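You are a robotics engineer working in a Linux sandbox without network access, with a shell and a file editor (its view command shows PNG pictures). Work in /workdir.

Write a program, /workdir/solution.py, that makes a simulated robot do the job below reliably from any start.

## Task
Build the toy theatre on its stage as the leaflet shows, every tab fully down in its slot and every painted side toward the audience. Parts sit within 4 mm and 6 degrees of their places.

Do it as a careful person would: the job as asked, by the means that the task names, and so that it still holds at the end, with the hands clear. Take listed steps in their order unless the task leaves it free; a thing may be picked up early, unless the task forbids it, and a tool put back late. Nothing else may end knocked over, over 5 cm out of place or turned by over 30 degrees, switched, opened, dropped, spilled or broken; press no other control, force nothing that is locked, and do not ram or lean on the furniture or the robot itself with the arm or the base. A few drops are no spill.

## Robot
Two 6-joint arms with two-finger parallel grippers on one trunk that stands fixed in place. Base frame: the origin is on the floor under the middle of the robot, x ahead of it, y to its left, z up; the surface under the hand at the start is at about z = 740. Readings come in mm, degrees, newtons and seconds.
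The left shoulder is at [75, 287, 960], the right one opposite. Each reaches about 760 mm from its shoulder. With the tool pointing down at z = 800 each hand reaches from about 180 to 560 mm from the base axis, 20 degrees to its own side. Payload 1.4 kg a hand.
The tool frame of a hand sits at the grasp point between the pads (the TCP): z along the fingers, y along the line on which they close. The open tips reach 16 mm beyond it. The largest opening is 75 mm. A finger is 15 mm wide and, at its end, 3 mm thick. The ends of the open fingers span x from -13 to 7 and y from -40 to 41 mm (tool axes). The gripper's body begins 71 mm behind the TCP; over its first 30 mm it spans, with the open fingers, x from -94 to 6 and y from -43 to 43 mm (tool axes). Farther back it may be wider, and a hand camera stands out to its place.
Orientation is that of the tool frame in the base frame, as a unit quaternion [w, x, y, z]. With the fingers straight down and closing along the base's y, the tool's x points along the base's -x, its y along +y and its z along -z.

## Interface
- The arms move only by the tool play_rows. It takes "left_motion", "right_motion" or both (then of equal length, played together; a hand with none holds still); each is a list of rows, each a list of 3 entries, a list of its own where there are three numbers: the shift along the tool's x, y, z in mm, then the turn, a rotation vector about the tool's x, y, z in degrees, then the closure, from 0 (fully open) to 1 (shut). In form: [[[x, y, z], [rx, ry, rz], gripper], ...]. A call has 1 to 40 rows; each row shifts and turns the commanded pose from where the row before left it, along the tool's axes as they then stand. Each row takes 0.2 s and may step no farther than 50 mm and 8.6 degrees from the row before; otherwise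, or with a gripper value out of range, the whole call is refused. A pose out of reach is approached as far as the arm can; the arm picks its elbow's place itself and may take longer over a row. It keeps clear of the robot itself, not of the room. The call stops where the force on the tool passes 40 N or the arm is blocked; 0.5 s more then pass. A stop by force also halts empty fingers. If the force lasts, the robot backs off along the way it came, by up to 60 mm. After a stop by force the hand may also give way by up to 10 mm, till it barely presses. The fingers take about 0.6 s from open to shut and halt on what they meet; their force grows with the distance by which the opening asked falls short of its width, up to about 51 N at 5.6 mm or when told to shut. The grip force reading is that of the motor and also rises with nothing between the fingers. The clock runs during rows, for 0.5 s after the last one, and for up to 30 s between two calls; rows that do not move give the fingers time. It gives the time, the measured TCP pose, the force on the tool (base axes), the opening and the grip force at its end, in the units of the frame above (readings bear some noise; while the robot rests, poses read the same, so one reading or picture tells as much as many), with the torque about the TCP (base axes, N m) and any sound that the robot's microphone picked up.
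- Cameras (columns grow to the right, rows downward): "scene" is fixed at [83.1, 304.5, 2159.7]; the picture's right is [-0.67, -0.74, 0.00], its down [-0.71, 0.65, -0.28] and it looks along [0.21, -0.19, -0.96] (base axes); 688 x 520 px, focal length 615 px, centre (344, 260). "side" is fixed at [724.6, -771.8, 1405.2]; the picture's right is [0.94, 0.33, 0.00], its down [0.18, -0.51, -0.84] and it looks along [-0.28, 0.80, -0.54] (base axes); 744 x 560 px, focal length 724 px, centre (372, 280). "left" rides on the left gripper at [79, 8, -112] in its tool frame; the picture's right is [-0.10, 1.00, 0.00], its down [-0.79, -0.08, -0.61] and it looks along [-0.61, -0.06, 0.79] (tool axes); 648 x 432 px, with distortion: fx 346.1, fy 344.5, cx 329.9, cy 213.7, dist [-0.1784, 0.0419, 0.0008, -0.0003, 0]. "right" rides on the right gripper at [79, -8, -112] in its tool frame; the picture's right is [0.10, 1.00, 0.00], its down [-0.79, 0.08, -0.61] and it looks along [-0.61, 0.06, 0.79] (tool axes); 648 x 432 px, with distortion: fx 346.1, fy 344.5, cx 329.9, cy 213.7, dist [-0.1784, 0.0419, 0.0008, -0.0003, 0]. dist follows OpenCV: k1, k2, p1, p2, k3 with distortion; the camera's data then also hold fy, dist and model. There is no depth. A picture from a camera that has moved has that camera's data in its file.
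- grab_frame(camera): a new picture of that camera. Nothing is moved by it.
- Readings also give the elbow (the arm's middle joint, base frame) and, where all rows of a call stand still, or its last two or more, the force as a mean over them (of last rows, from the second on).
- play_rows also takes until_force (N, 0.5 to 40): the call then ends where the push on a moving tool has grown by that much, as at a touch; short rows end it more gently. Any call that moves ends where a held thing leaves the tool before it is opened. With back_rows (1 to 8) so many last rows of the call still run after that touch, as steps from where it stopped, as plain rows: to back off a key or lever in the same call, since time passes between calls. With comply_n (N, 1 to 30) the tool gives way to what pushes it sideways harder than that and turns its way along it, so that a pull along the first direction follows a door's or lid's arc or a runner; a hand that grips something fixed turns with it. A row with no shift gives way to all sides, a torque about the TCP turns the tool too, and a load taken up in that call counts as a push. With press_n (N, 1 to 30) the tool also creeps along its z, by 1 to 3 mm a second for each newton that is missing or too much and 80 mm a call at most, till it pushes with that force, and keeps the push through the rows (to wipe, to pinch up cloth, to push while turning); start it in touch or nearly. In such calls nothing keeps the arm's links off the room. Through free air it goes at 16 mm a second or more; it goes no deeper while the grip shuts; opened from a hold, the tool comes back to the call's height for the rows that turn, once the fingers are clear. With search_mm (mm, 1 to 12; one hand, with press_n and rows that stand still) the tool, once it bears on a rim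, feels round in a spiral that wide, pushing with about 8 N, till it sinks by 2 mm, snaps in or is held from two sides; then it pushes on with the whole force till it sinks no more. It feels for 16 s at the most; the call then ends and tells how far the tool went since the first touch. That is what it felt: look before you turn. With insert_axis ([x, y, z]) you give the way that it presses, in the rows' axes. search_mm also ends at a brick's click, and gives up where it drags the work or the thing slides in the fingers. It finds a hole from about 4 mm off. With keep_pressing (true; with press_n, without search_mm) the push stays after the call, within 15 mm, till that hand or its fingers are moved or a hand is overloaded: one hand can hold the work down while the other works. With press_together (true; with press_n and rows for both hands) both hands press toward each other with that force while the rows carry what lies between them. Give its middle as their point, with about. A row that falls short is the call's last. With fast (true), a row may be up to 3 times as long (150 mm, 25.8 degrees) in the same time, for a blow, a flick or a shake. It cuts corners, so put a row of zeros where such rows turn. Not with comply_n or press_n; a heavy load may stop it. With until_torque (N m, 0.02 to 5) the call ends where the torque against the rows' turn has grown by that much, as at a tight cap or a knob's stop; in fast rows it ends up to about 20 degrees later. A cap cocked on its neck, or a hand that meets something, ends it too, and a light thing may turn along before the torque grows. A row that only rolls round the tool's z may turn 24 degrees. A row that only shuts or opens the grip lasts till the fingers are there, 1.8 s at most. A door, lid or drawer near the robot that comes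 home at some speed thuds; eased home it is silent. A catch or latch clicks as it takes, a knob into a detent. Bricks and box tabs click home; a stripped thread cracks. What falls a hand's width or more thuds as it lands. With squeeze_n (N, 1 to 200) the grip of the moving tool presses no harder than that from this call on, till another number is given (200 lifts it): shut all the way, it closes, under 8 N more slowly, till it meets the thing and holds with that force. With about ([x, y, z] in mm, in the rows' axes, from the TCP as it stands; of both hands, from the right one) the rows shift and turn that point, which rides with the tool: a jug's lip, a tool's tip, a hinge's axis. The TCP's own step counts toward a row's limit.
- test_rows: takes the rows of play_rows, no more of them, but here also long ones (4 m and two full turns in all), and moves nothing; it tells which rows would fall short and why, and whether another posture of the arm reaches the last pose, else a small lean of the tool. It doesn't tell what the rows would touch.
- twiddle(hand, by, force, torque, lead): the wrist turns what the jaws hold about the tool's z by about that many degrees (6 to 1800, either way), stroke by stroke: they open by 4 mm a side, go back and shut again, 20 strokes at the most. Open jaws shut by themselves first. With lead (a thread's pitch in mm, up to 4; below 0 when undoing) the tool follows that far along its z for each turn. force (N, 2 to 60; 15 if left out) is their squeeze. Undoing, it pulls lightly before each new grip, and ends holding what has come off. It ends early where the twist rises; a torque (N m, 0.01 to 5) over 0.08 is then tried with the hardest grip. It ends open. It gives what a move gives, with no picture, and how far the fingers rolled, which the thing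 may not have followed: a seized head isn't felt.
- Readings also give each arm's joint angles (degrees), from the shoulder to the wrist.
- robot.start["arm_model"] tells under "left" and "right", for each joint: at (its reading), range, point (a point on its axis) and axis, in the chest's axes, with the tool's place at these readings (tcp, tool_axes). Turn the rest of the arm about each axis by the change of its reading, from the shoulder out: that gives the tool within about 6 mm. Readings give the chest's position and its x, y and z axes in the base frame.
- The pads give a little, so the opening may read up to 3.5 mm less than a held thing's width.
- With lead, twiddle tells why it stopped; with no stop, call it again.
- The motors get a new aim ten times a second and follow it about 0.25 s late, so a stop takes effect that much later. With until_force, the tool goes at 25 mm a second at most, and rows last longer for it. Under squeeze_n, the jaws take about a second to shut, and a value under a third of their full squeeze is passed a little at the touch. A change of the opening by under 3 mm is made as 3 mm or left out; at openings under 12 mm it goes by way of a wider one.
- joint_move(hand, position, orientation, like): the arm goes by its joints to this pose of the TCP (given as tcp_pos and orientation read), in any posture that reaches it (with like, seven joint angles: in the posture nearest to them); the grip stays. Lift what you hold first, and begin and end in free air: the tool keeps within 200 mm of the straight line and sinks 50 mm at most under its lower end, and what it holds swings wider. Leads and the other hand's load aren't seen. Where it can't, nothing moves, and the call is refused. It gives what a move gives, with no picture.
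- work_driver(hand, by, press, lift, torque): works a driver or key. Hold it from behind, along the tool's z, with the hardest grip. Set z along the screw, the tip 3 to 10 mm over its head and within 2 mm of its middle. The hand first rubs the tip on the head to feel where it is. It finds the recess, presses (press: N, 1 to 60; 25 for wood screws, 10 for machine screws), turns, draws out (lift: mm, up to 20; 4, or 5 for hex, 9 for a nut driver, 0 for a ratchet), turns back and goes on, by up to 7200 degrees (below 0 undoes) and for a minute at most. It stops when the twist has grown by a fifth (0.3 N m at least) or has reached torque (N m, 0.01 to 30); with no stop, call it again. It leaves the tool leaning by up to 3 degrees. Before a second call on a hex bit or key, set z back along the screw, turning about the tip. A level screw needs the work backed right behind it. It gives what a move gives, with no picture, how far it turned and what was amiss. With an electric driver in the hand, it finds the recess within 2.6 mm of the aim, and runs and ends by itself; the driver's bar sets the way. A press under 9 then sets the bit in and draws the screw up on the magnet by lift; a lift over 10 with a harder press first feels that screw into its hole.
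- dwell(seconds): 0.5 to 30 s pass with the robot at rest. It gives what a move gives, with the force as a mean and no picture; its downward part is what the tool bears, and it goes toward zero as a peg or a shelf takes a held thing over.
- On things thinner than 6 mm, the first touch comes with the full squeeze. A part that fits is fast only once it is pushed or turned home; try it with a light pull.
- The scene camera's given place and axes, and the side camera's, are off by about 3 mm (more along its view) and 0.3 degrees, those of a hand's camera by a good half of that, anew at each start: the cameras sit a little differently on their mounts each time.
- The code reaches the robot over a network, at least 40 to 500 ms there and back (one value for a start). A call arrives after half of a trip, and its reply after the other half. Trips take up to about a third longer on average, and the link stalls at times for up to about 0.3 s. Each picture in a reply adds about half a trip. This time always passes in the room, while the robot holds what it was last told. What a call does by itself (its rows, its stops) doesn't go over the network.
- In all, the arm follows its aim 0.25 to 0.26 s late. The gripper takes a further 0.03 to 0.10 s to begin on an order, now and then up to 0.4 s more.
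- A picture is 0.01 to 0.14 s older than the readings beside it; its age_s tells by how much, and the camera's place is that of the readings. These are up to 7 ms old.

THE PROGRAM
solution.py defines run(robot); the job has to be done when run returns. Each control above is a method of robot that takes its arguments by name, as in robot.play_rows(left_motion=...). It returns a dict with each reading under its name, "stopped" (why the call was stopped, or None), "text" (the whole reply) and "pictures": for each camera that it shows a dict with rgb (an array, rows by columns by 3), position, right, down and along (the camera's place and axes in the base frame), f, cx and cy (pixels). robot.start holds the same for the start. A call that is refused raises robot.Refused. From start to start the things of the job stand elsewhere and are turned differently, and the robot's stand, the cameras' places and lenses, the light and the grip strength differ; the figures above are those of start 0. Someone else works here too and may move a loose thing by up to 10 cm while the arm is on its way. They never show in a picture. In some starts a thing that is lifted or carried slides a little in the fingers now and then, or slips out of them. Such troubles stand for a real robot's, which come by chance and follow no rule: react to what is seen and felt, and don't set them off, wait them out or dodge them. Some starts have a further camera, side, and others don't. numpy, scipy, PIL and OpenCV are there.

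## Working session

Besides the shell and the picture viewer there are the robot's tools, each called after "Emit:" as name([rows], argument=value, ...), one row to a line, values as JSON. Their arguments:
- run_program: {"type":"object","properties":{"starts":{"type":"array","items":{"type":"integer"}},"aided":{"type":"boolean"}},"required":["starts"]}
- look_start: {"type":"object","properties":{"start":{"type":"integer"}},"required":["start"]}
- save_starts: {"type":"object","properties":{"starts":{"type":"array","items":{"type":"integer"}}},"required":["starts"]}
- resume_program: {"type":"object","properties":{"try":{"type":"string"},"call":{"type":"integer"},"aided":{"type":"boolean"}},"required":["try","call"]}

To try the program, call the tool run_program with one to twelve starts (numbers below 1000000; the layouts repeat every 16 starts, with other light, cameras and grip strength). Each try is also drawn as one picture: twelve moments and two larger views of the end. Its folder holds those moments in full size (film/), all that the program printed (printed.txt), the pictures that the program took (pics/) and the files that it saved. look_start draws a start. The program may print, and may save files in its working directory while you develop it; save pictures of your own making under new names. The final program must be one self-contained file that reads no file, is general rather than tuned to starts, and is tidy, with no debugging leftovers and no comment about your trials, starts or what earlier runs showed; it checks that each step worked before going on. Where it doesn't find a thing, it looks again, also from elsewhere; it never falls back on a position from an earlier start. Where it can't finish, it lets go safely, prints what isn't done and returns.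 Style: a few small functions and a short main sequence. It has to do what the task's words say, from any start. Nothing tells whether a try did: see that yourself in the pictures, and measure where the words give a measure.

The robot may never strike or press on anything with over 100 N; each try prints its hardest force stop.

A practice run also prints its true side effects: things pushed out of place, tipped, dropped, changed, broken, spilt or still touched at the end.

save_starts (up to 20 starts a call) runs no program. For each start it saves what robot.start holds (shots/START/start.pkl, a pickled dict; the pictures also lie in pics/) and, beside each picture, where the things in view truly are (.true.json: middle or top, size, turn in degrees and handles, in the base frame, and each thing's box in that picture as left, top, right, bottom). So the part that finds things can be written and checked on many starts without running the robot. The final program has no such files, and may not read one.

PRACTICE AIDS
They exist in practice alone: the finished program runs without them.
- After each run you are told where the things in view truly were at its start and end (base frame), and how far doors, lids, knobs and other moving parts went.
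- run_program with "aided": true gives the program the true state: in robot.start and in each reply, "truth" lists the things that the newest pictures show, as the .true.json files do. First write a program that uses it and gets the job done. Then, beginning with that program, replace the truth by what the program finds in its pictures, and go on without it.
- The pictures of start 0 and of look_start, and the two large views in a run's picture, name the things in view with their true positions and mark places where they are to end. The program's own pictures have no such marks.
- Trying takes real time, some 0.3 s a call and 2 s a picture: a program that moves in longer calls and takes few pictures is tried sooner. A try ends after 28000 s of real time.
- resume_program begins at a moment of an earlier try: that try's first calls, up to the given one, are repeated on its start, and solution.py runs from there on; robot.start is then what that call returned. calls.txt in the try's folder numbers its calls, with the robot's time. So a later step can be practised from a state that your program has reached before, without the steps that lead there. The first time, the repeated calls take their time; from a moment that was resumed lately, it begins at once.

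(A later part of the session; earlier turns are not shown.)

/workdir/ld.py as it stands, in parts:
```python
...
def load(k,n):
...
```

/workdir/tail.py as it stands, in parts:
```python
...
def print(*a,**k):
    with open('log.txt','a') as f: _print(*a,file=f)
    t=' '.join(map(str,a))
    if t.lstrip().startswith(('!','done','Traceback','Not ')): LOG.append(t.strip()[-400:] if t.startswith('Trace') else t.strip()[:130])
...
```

```bash
cd /workdir; ls; cat build.sh mk.py dbgtail.py tail0.py tail1.py; cat t61.py; cat ld.py; cat fake.py
```

```text
S.pkl
b2_0.pkl
b2_1.pkl
b3_0.pkl
b3_1.pkl
b4_0.pkl
b4_1.pkl
bench
bench0.py
bench1.py
bench2.py
bench3.py
bench4.py
build.sh
cal13.pkl
cam13.pkl
core.py
dbg.py
dbgtail.py
e10.py
e9.py
fake.py
geo.py
kin.py
layouts.txt
ld.py
lib0.py
lib1.py
mk.py
pics
rect.pkl
runs
shots
solution.py
src
src_ctx3
src_ctx5a
src_ctx6a
start0
t1.py
t10.py
t11.py
t12.py
t13.py
t14.py
t15.py
t16.py
t17.py
t18.py
t19.py
t2.py
t20.py
t21.py
t22.py
t23.py
t24.py
t25.py
t26.py
t27.py
t28.py
t28b.py
t29.py
t3.py
t30.py
t31.py
t4.py
t40.py
t41.py
t42.py
t43.py
t5.py
t50.py
t51.py
t52.py
t53.py
t54.py
t55.py
t56.py
t57.py
t58.py
t59.py
t6.py
t60.py
t61.py
t7.py
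t8.py
t9.py
tail.py
tail0.py
tail1.py
tail2.py
tail3.py
v
views13.pkl
vis.py
zoom.py
zoom2.py
#!/bin/sh
# usage: build.sh tail.py
cat src/[a-y]_*.py > core.py
[ -n "$1" ] && cat core.py "$1" > solution.py
exit 0
"""mk.py tail [state.pkl]: builds solution.py, with a saved state embedded for resume_program"""
import sys,base64,subprocess
s=open('dbgtail.py').read()
if len(sys.argv)>2:
    s+='STATE=%r\n'%base64.b64encode(open(sys.argv[2],'rb').read()).decode()
    s+='''def resumed(robot):
    st=pickle.loads(base64.b64decode(STATE)); r=Counter(robot,st['call']); r.start=dict(robot.start); r.start.update(START)
    r.start['pictures']={k:dict(v,rgb=np.zeros((432,648,3),'u1')) for k,v in START['pictures'].items()}
    cell=Cell(r); restore(cell,st); D['cell']=cell; return cell
'''
    import pickle,json,glob,os,numpy as np
    d=os.path.dirname(sys.argv[2]); st=pickle.load(open('shots/%d/start.pkl'%(int(d.split('start')[1])%16),'rb'))
    keep={k:v for k,v in st.items() if k.startswith(('left_','right_','arm_model'))}
    keep['pictures']={n:{k:v for k,v in st['pictures'][n].items() if k!='rgb'} for n in ('left','right')}
    s+='START=pickle.loads(base64.b64decode(%r))\n'%base64.b64encode(pickle.dumps(keep)).decode()
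open('tail.py','w').write(s+open(sys.argv[1]).read()); subprocess.run(['./build.sh','tail.py'])

# ================= DEBUG
import pickle, time, traceback, base64, sys
np.set_printoptions(precision=1,suppress=True,linewidth=200)
_print=print; LOG=[]
def print(*a,**k):
    with open('log.txt','a') as f: _print(*a,file=f)
    t=' '.join(map(str,a))
    if t.lstrip().startswith(('!','done','Traceback','Not ')): LOG.append(t.strip()[-400:] if t.startswith('Trace') else t.strip()[:130])
class Counter:
    def __init__(s,r,n0=0): s._r=r; s.n=n0; s.start=r.start; s.Refused=r.Refused; s.t=0; s.pics=0; s.last=None
    def __getattr__(s,k):
        f=getattr(s._r,k)
        def g(**kw):
            r=f(**kw); s.n+=1; s.t=r.get('time',s.t); s.pics+=k=='grab_frame'; s.last=r
            if r.get('stopped'): print('   !stopped c%d'%s.n,k,r['stopped'][:120])
            for key in r:
                if 'out of reach' in key or 'sound' in key or 'heard' in key: print('   ! c%d'%s.n,key[:80],str(r[key])[:80])
            return r
        return g
def _overlay(view,bodies,scale=1.0,gain=1.3):
    im=cv2.resize(np.clip(view.image*gain,0,255).astype('u1'),None,fx=scale,fy=scale,interpolation=cv2.INTER_CUBIC)[...,::-1].copy()
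    for b in bodies:
        s=view.edges(b)
        if not len(s): continue
        T=inv(view.pose)@b.pose; m,n,ok=view.measure(T,s,2); p=view.project(apply(T,s[:,:3])); e=np.abs(((p-m)*n).sum(1))
        for (u,v),o,ee in zip(p,ok,e):
            cv2.circle(im,(int(((u+.5)*scale-.5)*16),int(((v+.5)*scale-.5)*16)),10,(0,255,0) if o and ee<.8 else (0,0,255) if o else (255,0,255),-1,cv2.LINE_AA,4)
    return im
T0=time.time(); D={'cell':None,'k':0,'pic':0}
ARMKEYS=('offsets','trim','way','eye','command','asked','motors','opening','aim','landings')
def state(cell):
    kit=cell.kit; idx=lambda p: None if p is None else ('arm',p.side) if isinstance(p,Arm) else ('thing',kit.things.index(p))
    return dict(call=cell.robot.n,things=[(idx(t.parent),t.place,t.first,t.pivot) for t in kit.things],scene_error=cell.scene_error,
        arms={s:{k:getattr(a,k) for k in ARMKEYS} for s,a in cell.arms.items()})
def restore(cell,st):
    kit=cell.kit; kit.lay_out(st['things'][0][2]); cell.scene_error=st['scene_error']
    for t,(par,place,first,pivot) in zip(kit.things,st['things']):
        t.put(None if par is None else cell.arms[par[1]] if par[0]=='arm' else kit.things[par[1]],place,pivot); t.first=first
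    for s,a in cell.arms.items():
        for k,v in st['arms'][s].items(): setattr(a,k,v)
        a.adjust(a.offsets,a.eye)
def save(tag):
    cell=D['cell']; pickle.dump(state(cell),open('st_%03d_%s.pkl'%(cell.robot.n,tag.replace(' ','_')),'wb'))
def wrap(name,after=None,before=None,cls=None):
    if not cls and name not in globals(): return
    f=getattr(cls,name) if cls else globals()[name]
    def g(*a,**k):
        if before: before(*a)
        r=f(*a,**k)
        if after: after(r,*a)
        return r
    g.__name__=name
    setattr(cls,name,g) if cls else globals().__setitem__(name,g)
    for i,s in enumerate(STEPS):
        if s[0] is f: STEPS[i]=(g,*s[1:])
_view=Cell.view
def view_(self,arm=None):
    D['cell']=self; v=_view(self,arm); D['pic']+=1; v.n=D['pic']
    pickle.dump((state(self),arm.name if arm else 'scene',v.pose),open('view_%03d.pkl'%v.n,'wb')); return v
Cell.view=view_
_find=find
def find(views,body,*a):
    p0=body.place; board=body in D['cell'].kit.boards
    try:
        fit=_find(views,body,*a)
        if board: print('       loc v%d %s n%d %.2f at%s'%(views[-1].n,body.name,fit.count,fit.share,twist(inv(body.first)@body.place)))
        else: print('     fit v%d %s n%d %.2f d%s mv%s'%(views[-1].n,body.name[:8],fit.count,fit.share,np.round(fit.doubt[:3],2).tolist(),twist(inv(p0)@body.place)))
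        return fit
    except Trouble:
        print('   !find failed v%d'%views[-1].n,body.name); raise
def stamp(): r=D['cell'].robot; return 't%.0f c%d p%d r%.0f'%(r.t,r.n,r.pics,time.time()-T0)
def gname(G): return 'pinch(%.0f,%.0f) z=(%.2f,%.2f,%.2f)'%(*apply(G,(-1,0,5))[1:],*G[:3,2])
wrap('set_part',before=lambda cell,part: (save(part.name),print('== %s %s'%(part.name,stamp()))))
wrap('pull_near',before=lambda cell,part,*a: (save('pull '+part.name),print('== pull %s %s'%(part.parent.name,stamp()))))
wrap('push_back',before=lambda cell,b: (save('push '+b.name),print('== push %s %s'%(b.name,stamp()))))
wrap('pick',before=lambda cell,part,st: print('   pick %s %s %s cost %.1f %s open %d'%(part.name,stamp(),st[0].arm.name,st[0].cost,gname(st[0].grip),st[0].opening)))
wrap('set_beam',before=lambda cell,part: save('setbeam'))
wrap('insert',before=lambda cell,arm,part,holder,slot: print('   insert',stamp(),holder.name,slot[:3,3]))
wrap('tab_error',after=lambda r,part,seat: print('       tab %.2f h %.1f'%r,twist(inv(seat)@part.pose@pose((0,0,-TAB)))))
wrap('release',after=lambda r,cell,arm,part,holder,slot: print('   released',part.name,seated(cell.kit,part),twist(inv(slot)@part.place)))
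wrap('grip',cls=Arm,after=lambda r,a,o: print('       grip',o,a.opening))
wrap('shove',cls=Arm,after=lambda r,a,T,d: print('       shove %.0f'%d,stamp(),(a.pose-T)[:3,3]))
wrap('sighting',after=lambda r,cell,arm,thing: r is None and print('   no sighting',arm.name,thing.name,D['pic']))
wrap('calibrate',after=lambda r,cell: (save('cal'),print('cal',stamp(),twist(cell.kit.stage.place),[a.offsets for a in cell.arms.values()])))
wrap('inspect_beam',after=lambda r,cell: print('beam',stamp(),twist(inv(cell.kit.stage.first)@cell.kit.beam.place)))
wrap('spot_beam',after=lambda r,kit,view: print('       spot',twist(inv(kit.stage.first)@kit.beam.place)))
_init=Trouble.__init__
def init_(self,*a): _init(self,*a); print('   !TROUBLE',*a,D['cell'] and stamp(),[f.name for f in traceback.extract_stack()[:-1] if len(f.name)>1][-5:])
Trouble.__init__=init_
_run=run
def run(robot):
    try: main(robot); print('done',stamp()); save('end')
    except Exception: print(traceback.format_exc())
    _print('\n'.join(LOG[:4]+LOG[4:][-4:]))
def main(robot): _run(Counter(robot))

def main(robot):
    cell=resumed(robot)
    for step,*names in STEPS[13:]: step(cell,*[cell.kit.parts[n] for n in names])
from ld import *
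for k,n in (((21,21),18),((21,21),186),((21,23),16),((21,23),17),((21,26),18),((18,13),17),((18,0),18),((21,20),16)):
    cell,view=load(k,n); beam=cell.kit.beam; middle=beam.middle; P=beam.place
    if k==(21,20): view.things=cell.kit.things
    turns = [middle @ turn_y(roll) @ turn_z(facing) @ inv(middle) for roll in (0, 90, 180, 270) for facing in (0, 180)]
    print(k,n,apply(inv(pose(P[:3,3])),view.pose[:3,3])); t0=time.time()
    for t in turns:
        cell.kit.lay_beam(P@t); top,pat=beam.place[:3,2].round(),-beam.place[:3,0].round()
        try: fit=cell.locate(view,beam); print('   top',top,'pat',pat,fit and '%d %.2f merit %.0f ev %.2f'%(fit.count,fit.share,fit.merit,beam_evidence(view,beam.place)),twist(inv(beam.first@beam.pivot)@beam.place@beam.pivot))
        except Trouble as e: print('   top',top,'pat',pat,'-')
    print(time.time()-t0)
from dbg import *
import glob,json,os,re,core
src=open('dbgtail.py').read(); exec(src[src.index('def restore'):src.index('def save')])
class R: pass
def rundir(k): return glob.glob("runs/%03d_*"%k if isinstance(k,int) else "runs/%03d_start%d"%k)[0]
def picture(f):
    pic=json.load(open(f[:-4]+'.json')); pic['rgb']=cv2.imread(f)[...,::-1].copy()
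    for a,b in (('f','focal_px'),('f','fx')):
        if a not in pic and b in pic: pic[a]=pic[b]
    return pic
def blank(k):
    r=R(); r.start=pickle.load(open('shots/%d/start.pkl'%(int(rundir(k).split('start')[1])%16),'rb')); return Cell(r)
def load(k,n):
    d=rundir(k); cell=blank(k)
    st,name,P=pickle.load(open(d+'/view_%03d.pkl'%n,'rb'))
    restore(cell,st)
    files=[f for f in sorted(glob.glob(d+'/pics/*.png'),key=lambda f:int(os.path.basename(f).split('_')[0])) if not os.path.basename(f).startswith('000')]
    files=files[len(files)-len(glob.glob(d+'/view_*.pkl')):]
    f=files[n-1]; assert name in f,(f,name)
    return cell,View(picture(f),P,cell.kit.things+STAND,np.vstack([a.spheres() for a in cell.arms.values()]))
"""offline stand-in for the robot: perfect arms, no pictures"""
from dbg import *
import core
LAY=[(485,40),(388,21),(490,-4),(392,112),(388,46),(446,-85),(429,57),(480,154),(484,132),(439,-2),(523,52),(439,112),(529,111),(431,18),(386,22),(377,71)]
BEAMS={5:(-218,118,1),7:(-215,160,1),12:(-172,82,0),4:(-180,-32,0),13:(-152,0,0)}
class R: pass
def make(li,xy=None):
    r=R(); r.start=pickle.load(open(f'shots/{li}/start.pkl','rb')); cell=Cell(r); kit=cell.kit
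    kit.lay_out(pose((*(xy or LAY[li]),771)))
    x,y,roll=BEAMS.get(li,(-152,0,0)); kit.beam.place=turn_z(180)@turn_y(90) if roll else pose(); kit.lay_beam(kit.lying(kit.stage.place@pose((x,y,0))))
    for a in cell.arms.values(): a.motors=joints(home(a.side),a.side)[0]; a.adjust(a.offsets,a.eye); a.command=a.reading; a.opening=a.asked=20
    return cell
def play(self,commands,**o):
    self.rows=getattr(self,'rows',0)+len(commands); self.motors=commands[-1]; self.opening=self.asked; self.adjust(self.offsets,self.eye)
def grip(self,o): self.asked=self.opening=o
def gname(G):
    z=G[:3,2]; return 'pinch(%.0f,%.0f) z=(%.2f,%.2f,%.2f) cam(%.1f,%.1f)'%(*apply(G,(-1,0,5))[1:],*z,*G[:2,0])
def fake():
    Arm.play=play; core.FRICTION[:]=0; Arm.grip=grip; core.check_hold=lambda *a:None
    Cell.view=lambda s,a=None:None; Cell.locate=lambda *a:None; Cell.anchor=lambda *a:None; core.find=lambda *a:None
    core.spot_beam=lambda *a:None; core.beam_evidence=lambda v,T:1; Cell.locate=lambda *a:True
if __name__=='__main__':
  import sys,traceback
  fake(); Q=[0]; V='-v' in sys.argv
  for li in map(int,[a for a in sys.argv[1:] if a[0]!='-']):
    cell=make(li); print('layout',li,LAY[li],end='\n' if V else ' '); kit=cell.kit
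    o=core.next_move
    def np_(cell,part):
        t=time.time(); r=o(cell,part); c,(h,s),st=r
        if st is None: return r
        arm,G=st[0].arm,st[0].grip
        if Q[0]: pass
        elif V: print('  %-14s'%part.name,arm.name,'->',h.name,s[:2,3],'cost %.1f'%c,gname(G),'open',[x.opening for x in st],'%.1fs'%(time.time()-t),end=' ')
        else: print('%s:%s%.0f'%(part.name[:4] if ' ' not in part.name else part.name[0]+part.name.split()[1][:3],arm.name[0].upper(),c),end=' ')
        return r
    core.next_move=np_
    for f,n,*more in [(lambda c,p:inspect_beam(c),'beam')]+STEPS+[(push_back,b) for b in kit.boards]:
        t=time.time(); r0=[getattr(a,'rows',0) for a in cell.arms.values()]; p=kit.parts.get(n,n)
        try:
            b=p.parent; x0=b and b.place[0,3]; b0=kit.beam.place; Q[0]=f is pull_near; f(cell,p,*[kit.parts[m] for m in more])
            if f is pull_near and x0!=b.place[0,3]: print('[pull %s %.0f%s]'%(b.name,x0-b.place[0,3],' parked' if norm(b0-kit.beam.place)>5 else ''),end=' ')
        except Trouble as e:
            print('\n   !!',f.__name__,p.name,'TROUBLE',e,[fr.name for fr in traceback.extract_tb(e.__traceback__)][1:],end=' ')
            if f in(set_part,set_beam): p.put(*kit.goal(p))
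            for a in cell.arms.values(): a.motors=joints(home(a.side),a.side)[0]; a.adjust(a.offsets,a.eye)
        if V: print('| %.1fs rows'%(time.time()-t),[getattr(a,'rows',0)-x for a,x in zip(cell.arms.values(),r0)])
    core.next_move=o; print(flush=True)
```

View /workdir/start0/pics/000_side.png

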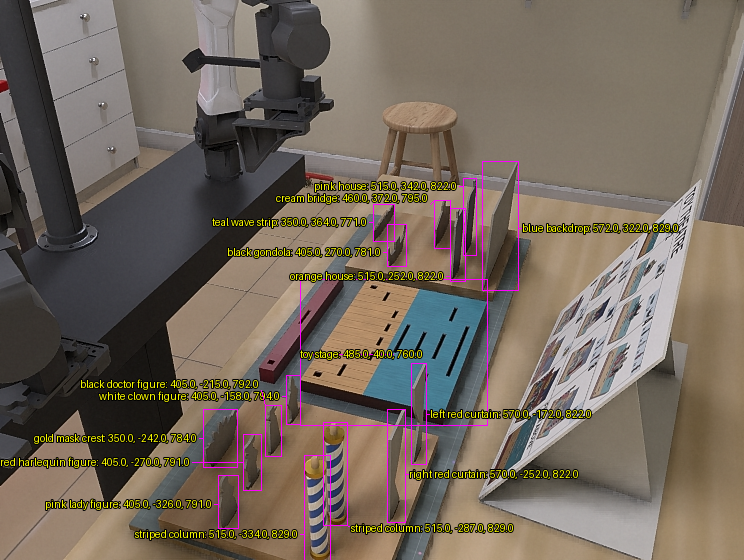

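```bash
cd /workdir; ls runs; cat dbg.py zoom.py
```

```text
002_start1
003_start0
004_start13
005_start13
006_start13
007_start13
008_start13
009_start13
010_start13
011_start13
012_start13
013_start13
014_start13
015_start13
016_start13
017_start13
018_start0
018_start13
019_start0
020_start13
021_start20
021_start21
021_start23
021_start26
import numpy as np, cv2, pickle, time
from core import *
np.set_printoptions(precision=2,suppress=True,linewidth=200)
def overlay(view,bodies,scale=1.5,crop=None,gain=1.4):
    im=cv2.resize(np.clip(view.image*gain,0,255).astype('u1'),None,fx=scale,fy=scale,interpolation=cv2.INTER_CUBIC)[...,::-1].copy()
    for b in bodies:
        s=view.edges(b)
        if not len(s): continue
        T=inv(view.pose)@b.pose; m,n,ok=view.measure(T,s,2); p=view.project(apply(T,s[:,:3])); e=np.abs(((p-m)*n).sum(1))
        for (u,v),o,ee in zip(p,ok,e):
            cv2.circle(im,(int(((u+.5)*scale-.5)*16),int(((v+.5)*scale-.5)*16)),14,(0,255,0) if o and ee<.8 else (0,0,255) if o else (255,0,255),-1,cv2.LINE_AA,4)
    if crop is not None: im=im[int(crop[1]*scale):int(crop[3]*scale),int(crop[0]*scale):int(crop[2]*scale)]
    return im
def sheet(ims,n):
    H=max(a.shape[0] for a in ims);W=max(a.shape[1] for a in ims); ims=[np.pad(a,((0,H-a.shape[0]),(0,W-a.shape[1]),(0,0))) for a in ims]
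    ims+= [ims[0]*0]*(-len(ims)%n)
    return np.vstack([np.hstack(ims[i:i+n]) for i in range(0,len(ims),n)])
def plane(view,o,a,b,na,nb):
    A,B=np.meshgrid(np.arange(na),np.arange(nb)); P=np.array(o,float)+A[...,None]*np.array(a,float)+B[...,None]*np.array(b,float)
    return np.clip(cv2.remap(view.image,view.project(apply(inv(view.pose),P)).astype('f4'),None,cv2.INTER_CUBIC),0,255).astype('u1')[...,::-1].copy()
from ld import *
import sys
def zoom(v,part,half=45,scale=5,extra=[],at=(0,0,15)):
    c=v.project(apply(inv(v.pose)@part.pose,at)); c=np.clip(c,half,v.size-half-1).astype(int)
    return overlay(v,[part]+extra,scale,(c[0]-half,c[1]-half,c[0]+half,c[1]+half))
def pair(k,n,name,base='stage'):
    cell,other=load(k,n); _,own=load(k,n-1); own.things=cell.kit.things+STAND; part=cell.kit.parts[name]; st=[b for b in cell.kit.boards if b.name==base][0]
    cell.locate(own,st); cell.anchor(other,st); return cell,own,other,part
```

```bash
cd /workdir; cp -r src src_ctx7a; grep -n "backdrop" -A60 runs/021_start21/log.txt | sed -n '/== backdrop/,/== left curtain/p' | cut -c1-170 | head -80
```

```text
375:== backdrop t1026 c403 p126 r1305
376:   pick backdrop t1026 c403 p126 r1307 left cost 7.5 pinch(30,126) z=(0.00,-0.77,-0.64) open 29
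377-       loc v127 left rack n116 0.88 at[-2.1  1.3  1.5 -0.1 -0.1  0.1]
378-       grip 0 2.2
379-   insert t1043 c409 p127 r1316 stage [86.  0.  0.]
380-       loc v128 stage n83 0.91 at[-1.3 -3.5  2.1 -0.2 -0.1 -0.3]
381-       loc v129 stage n191 0.90 at[-0.8  1.7 -1.  -0.1  0.2  0.2]
382:     fit v129 backdrop n169 0.86 d[0.29, 0.12, 0.15] mv[ 0.2 -3.4 -1.9  0.1 -0.2  0. ]
383-       tab 1.56 h 9.9 [-0.5  1.6 -2.6  0.4  0.2  0.4]
384-       tab 0.83 h 14.5 [-0.8  0.6  2.4  0.1  0.2 -0. ]
385-       tab 1.71 h 15.6 [-0.1  1.7  3.4  0.2  0.1  0.1]
386-       tab 0.27 h 15.2 [ 0.2 -0.1  3.2 -0.  -0.2  0. ]
387-       loc v130 stage n69 0.89 at[-1.4 -3.7  2.5 -0.3 -0.2 -0.3]
388-       loc v131 stage n194 0.89 at[ 0.   1.4 -0.5 -0.1  0.   0.1]
389:     fit v131 backdrop n138 0.95 d[0.3, 0.13, 0.17] mv[ 0.2 -0.2 -0.2 -0.1 -0.2 -0. ]
390-       tab 0.38 h 14.5 [ 0.3 -0.2  2.4 -0.  -0.2 -0.1]
391-       tab 0.98 h 8.2 [ 0.  -1.  -3.9 -0.1 -0.2 -0.1]
392-       tab 0.91 h 7.4 [ 0.6 -0.9 -5.  -0.4 -0.2  0. ]
393-       tab 1.31 h 17.6 [-0.2 -1.3  5.4 -0.2  0.  -0.1]
394-       tab 0.62 h 16.5 [-0.2 -0.6  4.5  0.  -0.   0. ]
395-       loc v132 stage n71 0.87 at[-1.7 -3.6  2.2 -0.2 -0.1 -0.4]
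396-       loc v133 stage n186 0.87 at[ 0.7  1.2  0.1 -0.2  0.   0. ]
397:     fit v133 backdrop n138 0.85 d[0.3, 0.13, 0.16] mv[ 0.2  0.1  0.3  0.1 -0.2  0. ]
398-       tab 0.39 h 17.4 [ 0.1 -0.4  5.3  0.1 -0.1  0.1]
399-       tab 0.44 h 8.5 [ 0.3 -0.4 -3.5  0.  -0.3  0.1]
400-       tab 1.05 h 7.7 [ 0.9 -0.7 -4.8 -0.4 -0.5  0.2]
401-       tab 2.10 h 20.9 [ 2.1 -0.8  8.8 -0.1 -0.5 -0. ]
402-       tab 1.66 h 21.0 [ 1.5 -1.6  8.6 -0.4 -0.3  0.1]
403-       tab 0.52 h 19.1 [ 0.2 -0.5  7.1 -0.  -0.2 -0.2]
404-       loc v134 stage n65 0.88 at[-1.5 -3.9  1.6 -0.2 -0.2 -0.4]
405-       loc v135 stage n191 0.90 at[ 1.4  0.9  0.6 -0.1 -0.1  0.1]
406:     fit v135 backdrop n128 0.90 d[0.31, 0.13, 0.17] mv[ 0.1  8.2 -5.1  3.7 -0.1  0. ]
407-       tab 8.87 h 18.2 [-0.1  8.7  2.4  3.6 -0.  -0.2]
408-       tab 2.26 h 11.5 [-0.6  2.3 -1.1  0.5  0.4  0.1]
409-       tab 1.56 h 13.3 [-1.3  0.6  1.3  0.   0.3  0.3]
410-       tab 1.11 h 13.7 [-0.8  0.7  1.5  0.2  0.1  0.3]
411-       tab 1.64 h 19.1 [ 1.3 -1.6  6.7 -0.4 -0.2  0.1]
412-       tab 1.09 h 16.4 [-0.8  1.1  4.3  0.1 -0.  -0.1]
413-       loc v136 stage n50 0.87 at[-1.7 -3.7  1.6 -0.2 -0.1 -0.4]
414-       loc v137 stage n193 0.91 at[ 1.9  0.6  1.  -0.2 -0.1 -0. ]
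415:     fit v137 backdrop n138 0.82 d[0.29, 0.12, 0.16] mv[ 0.2  0.2  0.   0.  -0.1  0.1]
416-       tab 0.98 h 16.6 [-0.5  1.   4.5  0.1 -0.1 -0.1]
417-       tab 1.16 h 19.0 [ 1.1 -0.1  7.  -0.  -0.2  0.1]
418-       tab 0.20 h 18.4 [-0.2  0.1  6.3 -0.1 -0.   0. ]
419-       loc v138 stage n52 0.91 at[-1.4 -3.4  1.7 -0.3 -0.2 -0.5]
420-       loc v139 stage n172 0.89 at[ 2.1  0.5  1.2 -0.2 -0.1  0. ]
421:     fit v139 backdrop n121 0.98 d[0.31, 0.13, 0.17] mv[ 0.2  0.1  0.3 -0.  -0.1  0.1]
422-       tab 0.68 h 18.4 [-0.5  0.2  6.3 -0.1  0.1  0.2]
423-       tab 1.78 h 12.5 [ 1.6 -1.3  0.2 -0.3 -0.4  0.2]
424-       tab 1.78 h 12.5 [ 1.6 -1.3  0.2 -0.3 -0.4  0.2]
425-       tab 1.01 h 12.7 [ 0.8 -0.3  0.6 -0.1  0.1  0.2]
426-       tab 0.26 h 16.9 [ 0.1  0.2  4.8  0.1 -0.  -0.1]
427-       loc v140 stage n50 0.90 at[-2.2 -3.6  1.8 -0.2 -0.  -0.4]
428-       loc v141 stage n197 0.89 at[ 2.4  0.4  1.4 -0.2 -0.1 -0.1]
429:     fit v141 backdrop n158 0.83 d[0.28, 0.12, 0.15] mv[ 0.3 -0.  -0.1  0.1 -0.2  0.1]
430-       tab 1.21 h 17.1 [ 1.   0.3  4.9  0.2 -0.2 -0.2]
431-       tab 2.75 h 13.6 [-2.4 -0.4  1.6 -0.   0.4 -0.3]
432-       tab 0.72 h 15.9 [-0.4 -0.5  3.9 -0.  -0.  -0.3]
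433-       loc v142 stage n55 0.91 at[-1.8 -3.5  1.8 -0.2 -0.1 -0.4]
434-       loc v143 stage n196 0.90 at[ 2.5  0.3  1.6 -0.2 -0.2 -0.1]
435:     fit v143 backdrop n142 0.89 d[0.29, 0.13, 0.17] mv[ 0.2  0.2 -0.   0.1 -0.1  0.1]
436-       tab 1.19 h 15.7 [-0.9 -0.3  3.7  0.   0.1 -0.3]
437-       tab 0.64 h 15.9 [-0.5  0.6  3.7  0.2  0.2  0.1]
438-       loc v144 stage n59 0.94 at[-1.1 -3.3  1.8 -0.3 -0.1 -0.3]
439-       loc v145 stage n179 0.90 at[ 2.6  0.3  1.6 -0.2 -0.2 -0.1]
440:     fit v145 backdrop n134 0.86 d[0.29, 0.12, 0.16] mv[ 0.1 -0.2 -0.2 -0.1 -0.1  0.1]
441-       tab 1.21 h 15.7 [-1.2  0.   3.5  0.2  0.3  0. ]
442-       tab 0.42 h 16.4 [ 0.3  0.4  4.3  0.1 -0.  -0.1]
443-       loc v146 stage n54 0.90 at[-1.5 -3.2  1.9 -0.3 -0.  -0.4]
444-       loc v147 stage n171 0.89 at[ 2.7  0.2  1.7 -0.2 -0.2 -0.1]
445:     fit v147 backdrop n157 0.91 d[0.28, 0.12, 0.16] mv[ 0.3  0.2  0.2  0.  -0.2  0. ]
446-       tab 0.92 h 16.6 [ 0.9  0.6  4.5  0.1 -0.2 -0.1]
447-       tab 0.97 h 3.5 [ 0.9  0.1 -8.5  0.1 -0.4 -0.1]
448-       tab 1.42 h 0.7 [  1.3  -0.3 -11.5  -0.2  -0.7  -0.1]
449-       grip 29.0 29.1
450-       loc v148 stage n54 0.83 at[-2.3 -3.7  1.4 -0.1 -0.1 -0.3]
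451-       loc v149 stage n197 0.91 at[ 2.9  0.1  1.8 -0.2 -0.2 -0.1]
452:     fit v149 backdrop n338 0.87 d[0.18, 0.12, 0.11] mv[-0.   0.1  0.2 -0.1 -3.2 -0. ]
453:   released backdrop True [-0.   0.1  0.2 -0.1 -3.2 -0. ]
454-       loc v150 stage n76 0.82 at[-0.3 -4.   2.3 -0.2 -0.2 -0.3]
```

```bash
cd /workdir; grep -h "released\|== " runs/021_start21/log.txt | cut -c1-150; cat runs/021_start21/calls.txt | head -5; ls runs/021_start21 | head -20
```

```text
== pull right rack t167 c46 p18 r159
== pull left rack t167 c46 p18 r159
== bridge t167 c46 p18 r160
   released bridge True [ 0.2 -0.1  0.3 -0.2 -0.3  0.1]
== gondola t233 c70 p25 r271
   released gondola True [-0.3  0.3 -0.3  0.6  0.1  0. ]
== wave t346 c124 p42 r427
   released wave True [-1.  -0.4  1.4  0.   3.  -0.1]
== pull stage t477 c181 p58 r636
== harlequin t477 c181 p58 r636
   released harlequin True [ 0.2  0.1 -0.1 -0.  -0.7  0.2]
== lady t560 c206 p65 r753
   released lady True [-0.2 -0.5 -0.1  0.3 -0.1  0.4]
== clown t690 c268 p86 r937
   released clown True [-0.5  0.2 -0.3  0.9  0.1  1.3]
== doctor t751 c294 p95 r1016
   released doctor True [-0.1 -0.3 -0.3  1.1 -0.3 -0.2]
== pink house t826 c319 p102 r1103
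   released pink house True [ 0.3 -0.1 -0.1  0.2 -0.1 -0.1]
== orange house t931 c355 p111 r1196
   released orange house True [ 0.3  0.1 -0.5  0.1 -0.1  0.1]
== backdrop t1026 c403 p126 r1305
   released backdrop True [-0.   0.1  0.2 -0.1 -3.2 -0. ]
   released backdrop True [-2.6 -2.8 -0.2  0.1  2.9 -0.7]
== left curtain t1163 c480 p152 r1445
   released left curtain True [ 0.2  0.6 -0.8  0.2 -0.4 -0.2]
== right curtain t1270 c516 p161 r1541
   released right curtain True [-0.   0.1  0.4  0.7 -0.1 -0.3]
== left column t1333 c542 p168 r1588
   released left column True [ 0.4 -0.  -0.  -0.1 -0.3 -0.1]
== right column t1415 c567 p175 r1643
   released right column True [-0.1 -0.2  0.3 -0.2  0.1 -0.1]
1 3.4 s play_rows
2 4.3 s joint_move
3 9.3 s play_rows
4 10.2 s joint_move
5 10.3 s grab_frame
calls.txt
film
film.png
log.txt
pics
printed.txt
solution.py
st_042_cal.pkl
st_046_bridge.pkl
st_046_pull_crest.pkl
st_046_pull_wave.pkl
st_070_gondola.pkl
st_124_wave.pkl
st_181_harlequin.pkl
st_181_pull_wave.pkl
st_206_lady.pkl
st_268_clown.pkl
st_294_doctor.pkl
st_319_pink_house.pkl
st_355_orange_house.pkl
```

```bash
cd /workdir; sed -n '454,466p' runs/021_start21/log.txt | cut -c1-170; grep -n "== backdrop" -A200 runs/020_start13/log.txt | sed -n '1,/== left curtain/p' | tail -12 | cut -c1-170; python3 - <<'E'
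import json
d=json.load(open('shots/0/pics/000_scene.true.json'))
for t in (d if isinstance(d,list) else d.get('things',d)):
    print(t)
E
```

```text
       loc v150 stage n76 0.82 at[-0.3 -4.   2.3 -0.2 -0.2 -0.3]
       grip 5.5 6.2
       grip 29.0 29.4
       loc v151 stage n71 0.92 at[-1.6 -4.3  1.1 -0.2 -0.1 -0.4]
       loc v152 stage n198 0.90 at[ 3.1 -0.1  2.1 -0.2 -0.2 -0.2]
     fit v152 backdrop n150 0.58 d[0.26, 0.2, 0.16] mv[-2.6 -2.8 -0.2  0.1  2.9 -0.7]
   released backdrop True [-2.6 -2.8 -0.2  0.1  2.9 -0.7]
== left curtain t1163 c480 p152 r1445
   pick left curtain t1163 c480 p152 r1445 right cost 7.4 pinch(2,90) z=(0.00,0.17,-0.98) open 29
       loc v153 right rack n90 0.97 at[-0.2  0.2  1.1 -0.2 -0.5  0.2]
       grip 0 2.2
   insert t1190 c487 p153 r1459 stage [-54.   96.6   0. ]
       loc v154 stage n113 0.94 at[-2.5  4.   1.2  0.6  0.   0.2]
{'name': 'toy stage', 'centre': [485.0, 40.0, 760.0], 'size': [270.0, 200.0, 22.0], 'yaw': -90.0, 'tilt': 0, 'foot_top_z': [749.0, 771.0], 'box': [245, 170, 385, 302]}
{'name': 'cream bridge', 'centre': [460.0, 372.0, 795.0], 'size': [100.0, 3.0, 82.0], 'yaw': -90.0, 'tilt': 0, 'foot_top_z': [753.0, 836.0], 'box': [192, 315, 230, 348]}
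{'name': 'black gondola', 'centre': [405.0, 270.0, 781.0], 'size': [101.0, 3.0, 54.0], 'yaw': -90.0, 'tilt': 0, 'foot_top_z': [754.0, 808.0], 'box': [243, 303, 278, 334]}
{'name': 'teal wave strip', 'centre': [350.0, 364.0, 771.0], 'size': [114.0, 3.0, 34.0], 'yaw': -90.0, 'tilt': 0, 'foot_top_z': [753.0, 788.0], 'box': [225, 348, 266, 384]}
{'name': 'red harlequin figure', 'centre': [405.0, -270.0, 791.0], 'size': [30.0, 3.0, 74.0], 'yaw': -90.0, 'tilt': 0, 'foot_top_z': [754.0, 828.0], 'box': [426, 162, 438, 180]}
{'name': 'pink lady figure', 'centre': [405.0, -326.0, 791.0], 'size': [29.0, 3.0, 75.0], 'yaw': -90.0, 'tilt': 1, 'foot_top_z': [753.0, 829.0], 'box': [442, 149, 454, 166]}
{'name': 'white clown figure', 'centre': [405.0, -158.0, 794.0], 'size': [29.0, 3.0, 81.0], 'yaw': -90.0, 'tilt': 1, 'foot_top_z': [753.0, 835.0], 'box': [393, 193, 404, 209]}
{'name': 'black doctor figure', 'centre': [405.0, -215.0, 792.0], 'size': [29.0, 3.0, 76.0], 'yaw': -90.0, 'tilt': 1, 'foot_top_z': [753.0, 830.0], 'box': [410, 177, 421, 195]}
{'name': 'orange house', 'centre': [515.0, 252.0, 822.0], 'size': [60.0, 3.0, 137.0], 'yaw': -90.0, 'tilt': 0, 'foot_top_z': [754.0, 891.0], 'box': [220, 261, 248, 290]}
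{'name': 'pink house', 'centre': [515.0, 342.0, 822.0], 'size': [59.0, 3.0, 137.0], 'yaw': -90.0, 'tilt': 0, 'foot_top_z': [754.0, 891.0], 'box': [187, 288, 218, 315]}
{'name': 'blue backdrop', 'centre': [572.0, 322.0, 829.0], 'size': [216.0, 3.0, 150.0], 'yaw': -90.0, 'tilt': 2, 'foot_top_z': [754.0, 904.0], 'box': [144, 235, 236, 315]}
{'name': 'left red curtain', 'centre': [570.0, -172.0, 822.0], 'size': [45.0, 3.0, 136.0], 'yaw': -90.0, 'tilt': 1, 'foot_top_z': [753.0, 890.0], 'box': [349, 125, 365, 161]}
{'name': 'right red curtain', 'centre': [570.0, -252.0, 822.0], 'size': [46.0, 3.0, 136.0], 'yaw': -90.0, 'tilt': 1, 'foot_top_z': [753.0, 890.0], 'box': [375, 105, 391, 140]}
{'name': 'gold mask crest', 'centre': [350.0, -242.0, 784.0], 'size': [71.0, 3.0, 60.0], 'yaw': -90.0, 'tilt': 0, 'foot_top_z': [754.0, 814.0], 'box': [428, 184, 452, 206]}
{'name': 'striped column', 'centre': [515.0, -287.0, 829.0], 'size': [21.0, 21.0, 150.0], 'yaw': -90.0, 'tilt': 0, 'foot_top_z': [754.0, 904.0], 'box': [401, 113, 415, 146]}
{'name': 'striped column', 'centre': [515.0, -334.0, 829.0], 'size': [21.0, 21.0, 150.0], 'yaw': -90.0, 'tilt': 0, 'foot_top_z': [754.0, 904.0], 'box': [414, 101, 429, 135]}
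```

```bash
cd /workdir; python3 - <<'E'
import json,glob
for k in range(16):
    d=json.load(open(f'shots/{k}/pics/000_scene.true.json')); d=d if isinstance(d,list) else d.get('things',d)
    t={x['name']:x for x in d}
    try:
        s=t['toy stage']; b=t['blue backdrop']; print(k,b['centre'][0]-s['centre'][0],b['tilt'],s['yaw'],[x['tilt'] for x in d])
    except KeyError as e: print(k,e)
E
cat runs/021_start21/printed.txt | tail -5; ls runs/021_start21/film
```

```text
0 87.0 2 -90.0 [0, 0, 0, 0, 0, 1, 1, 1, 0, 0, 2, 1, 1, 0, 0, 0]
1 94.0 2 -91.0 [0, 0, 0, 0, 0, 1, 1, 1, 0, 0, 2, 1, 1, 0, 0, 0]
2 87.0 2 -90.0 [0, 0, 0, 0, 0, 1, 1, 1, 0, 0, 2, 1, 1, 0, 0, 0]
3 84.0 2 -89.0 [0, 0, 0, 0, 0, 1, 1, 1, 0, 0, 2, 1, 1, 0, 0, 0]
4 93.0 2 -91.0 [0, 0, 0, 0, 0, 1, 1, 1, 0, 0, 2, 1, 1, 0, 0, 0]
5 87.0 2 -90.0 [0, 0, 0, 0, 0, 1, 1, 1, 0, 0, 2, 1, 1, 0, 0, 0]
6 89.0 2 -90.0 [0, 0, 0, 0, 0, 1, 1, 1, 0, 0, 2, 1, 1, 0, 0, 0]
7 85.0 2 -90.0 [0, 0, 0, 0, 0, 1, 1, 1, 0, 0, 2, 1, 1, 0, 0, 0]
8 88.0 2 -90.0 [0, 0, 0, 0, 0, 1, 1, 1, 0, 0, 2, 1, 1, 0, 0, 0]
9 92.0 2 -91.0 [0, 0, 0, 0, 0, 1, 1, 1, 0, 0, 2, 1, 1, 0, 0, 0]
10 85.0 2 -90.0 [0, 0, 0, 0, 0, 1, 1, 1, 0, 0, 2, 1, 1, 0, 0, 0]
11 87.0 2 -90.0 [0, 0, 0, 0, 0, 1, 1, 1, 0, 0, 2, 1, 1, 0, 0, 0]
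12 83.0 2 -89.0 [0, 0, 0, 0, 0, 1, 1, 1, 0, 0, 2, 1, 1, 0, 0, 0]
13 91.0 2 -91.0 [0, 0, 0, 0, 0, 1, 1, 1, 0, 0, 2, 1, 1, 0, 0, 0]
14 82.0 2 -89.0 [0, 0, 0, 0, 0, 1, 1, 1, 0, 0, 2, 1, 1, 0, 0, 0]
15 81.0 2 -89.0 [0, 0, 0, 0, 0, 1, 1, 1, 0, 0, 2, 1, 1, 0, 0, 0]
    offer_beam(cell, beam)
    ~~~~~~~~~~^^^^^^^^^^^^
  File "solution.py", line 1309, in offer_beam
    raise Trouble("the beam cannot be passed from hand to hand")
<run_path>.Trouble: the beam cannot be passed from hand to hand
00_0s.png
01_57s.png
02_104s.png
03_177s.png
04_296s.png
05_472s.png
06_657s.png
07_915s.png
08_1135s.png
09_1402s.png
10_1540s.png
11_1586s.png
```

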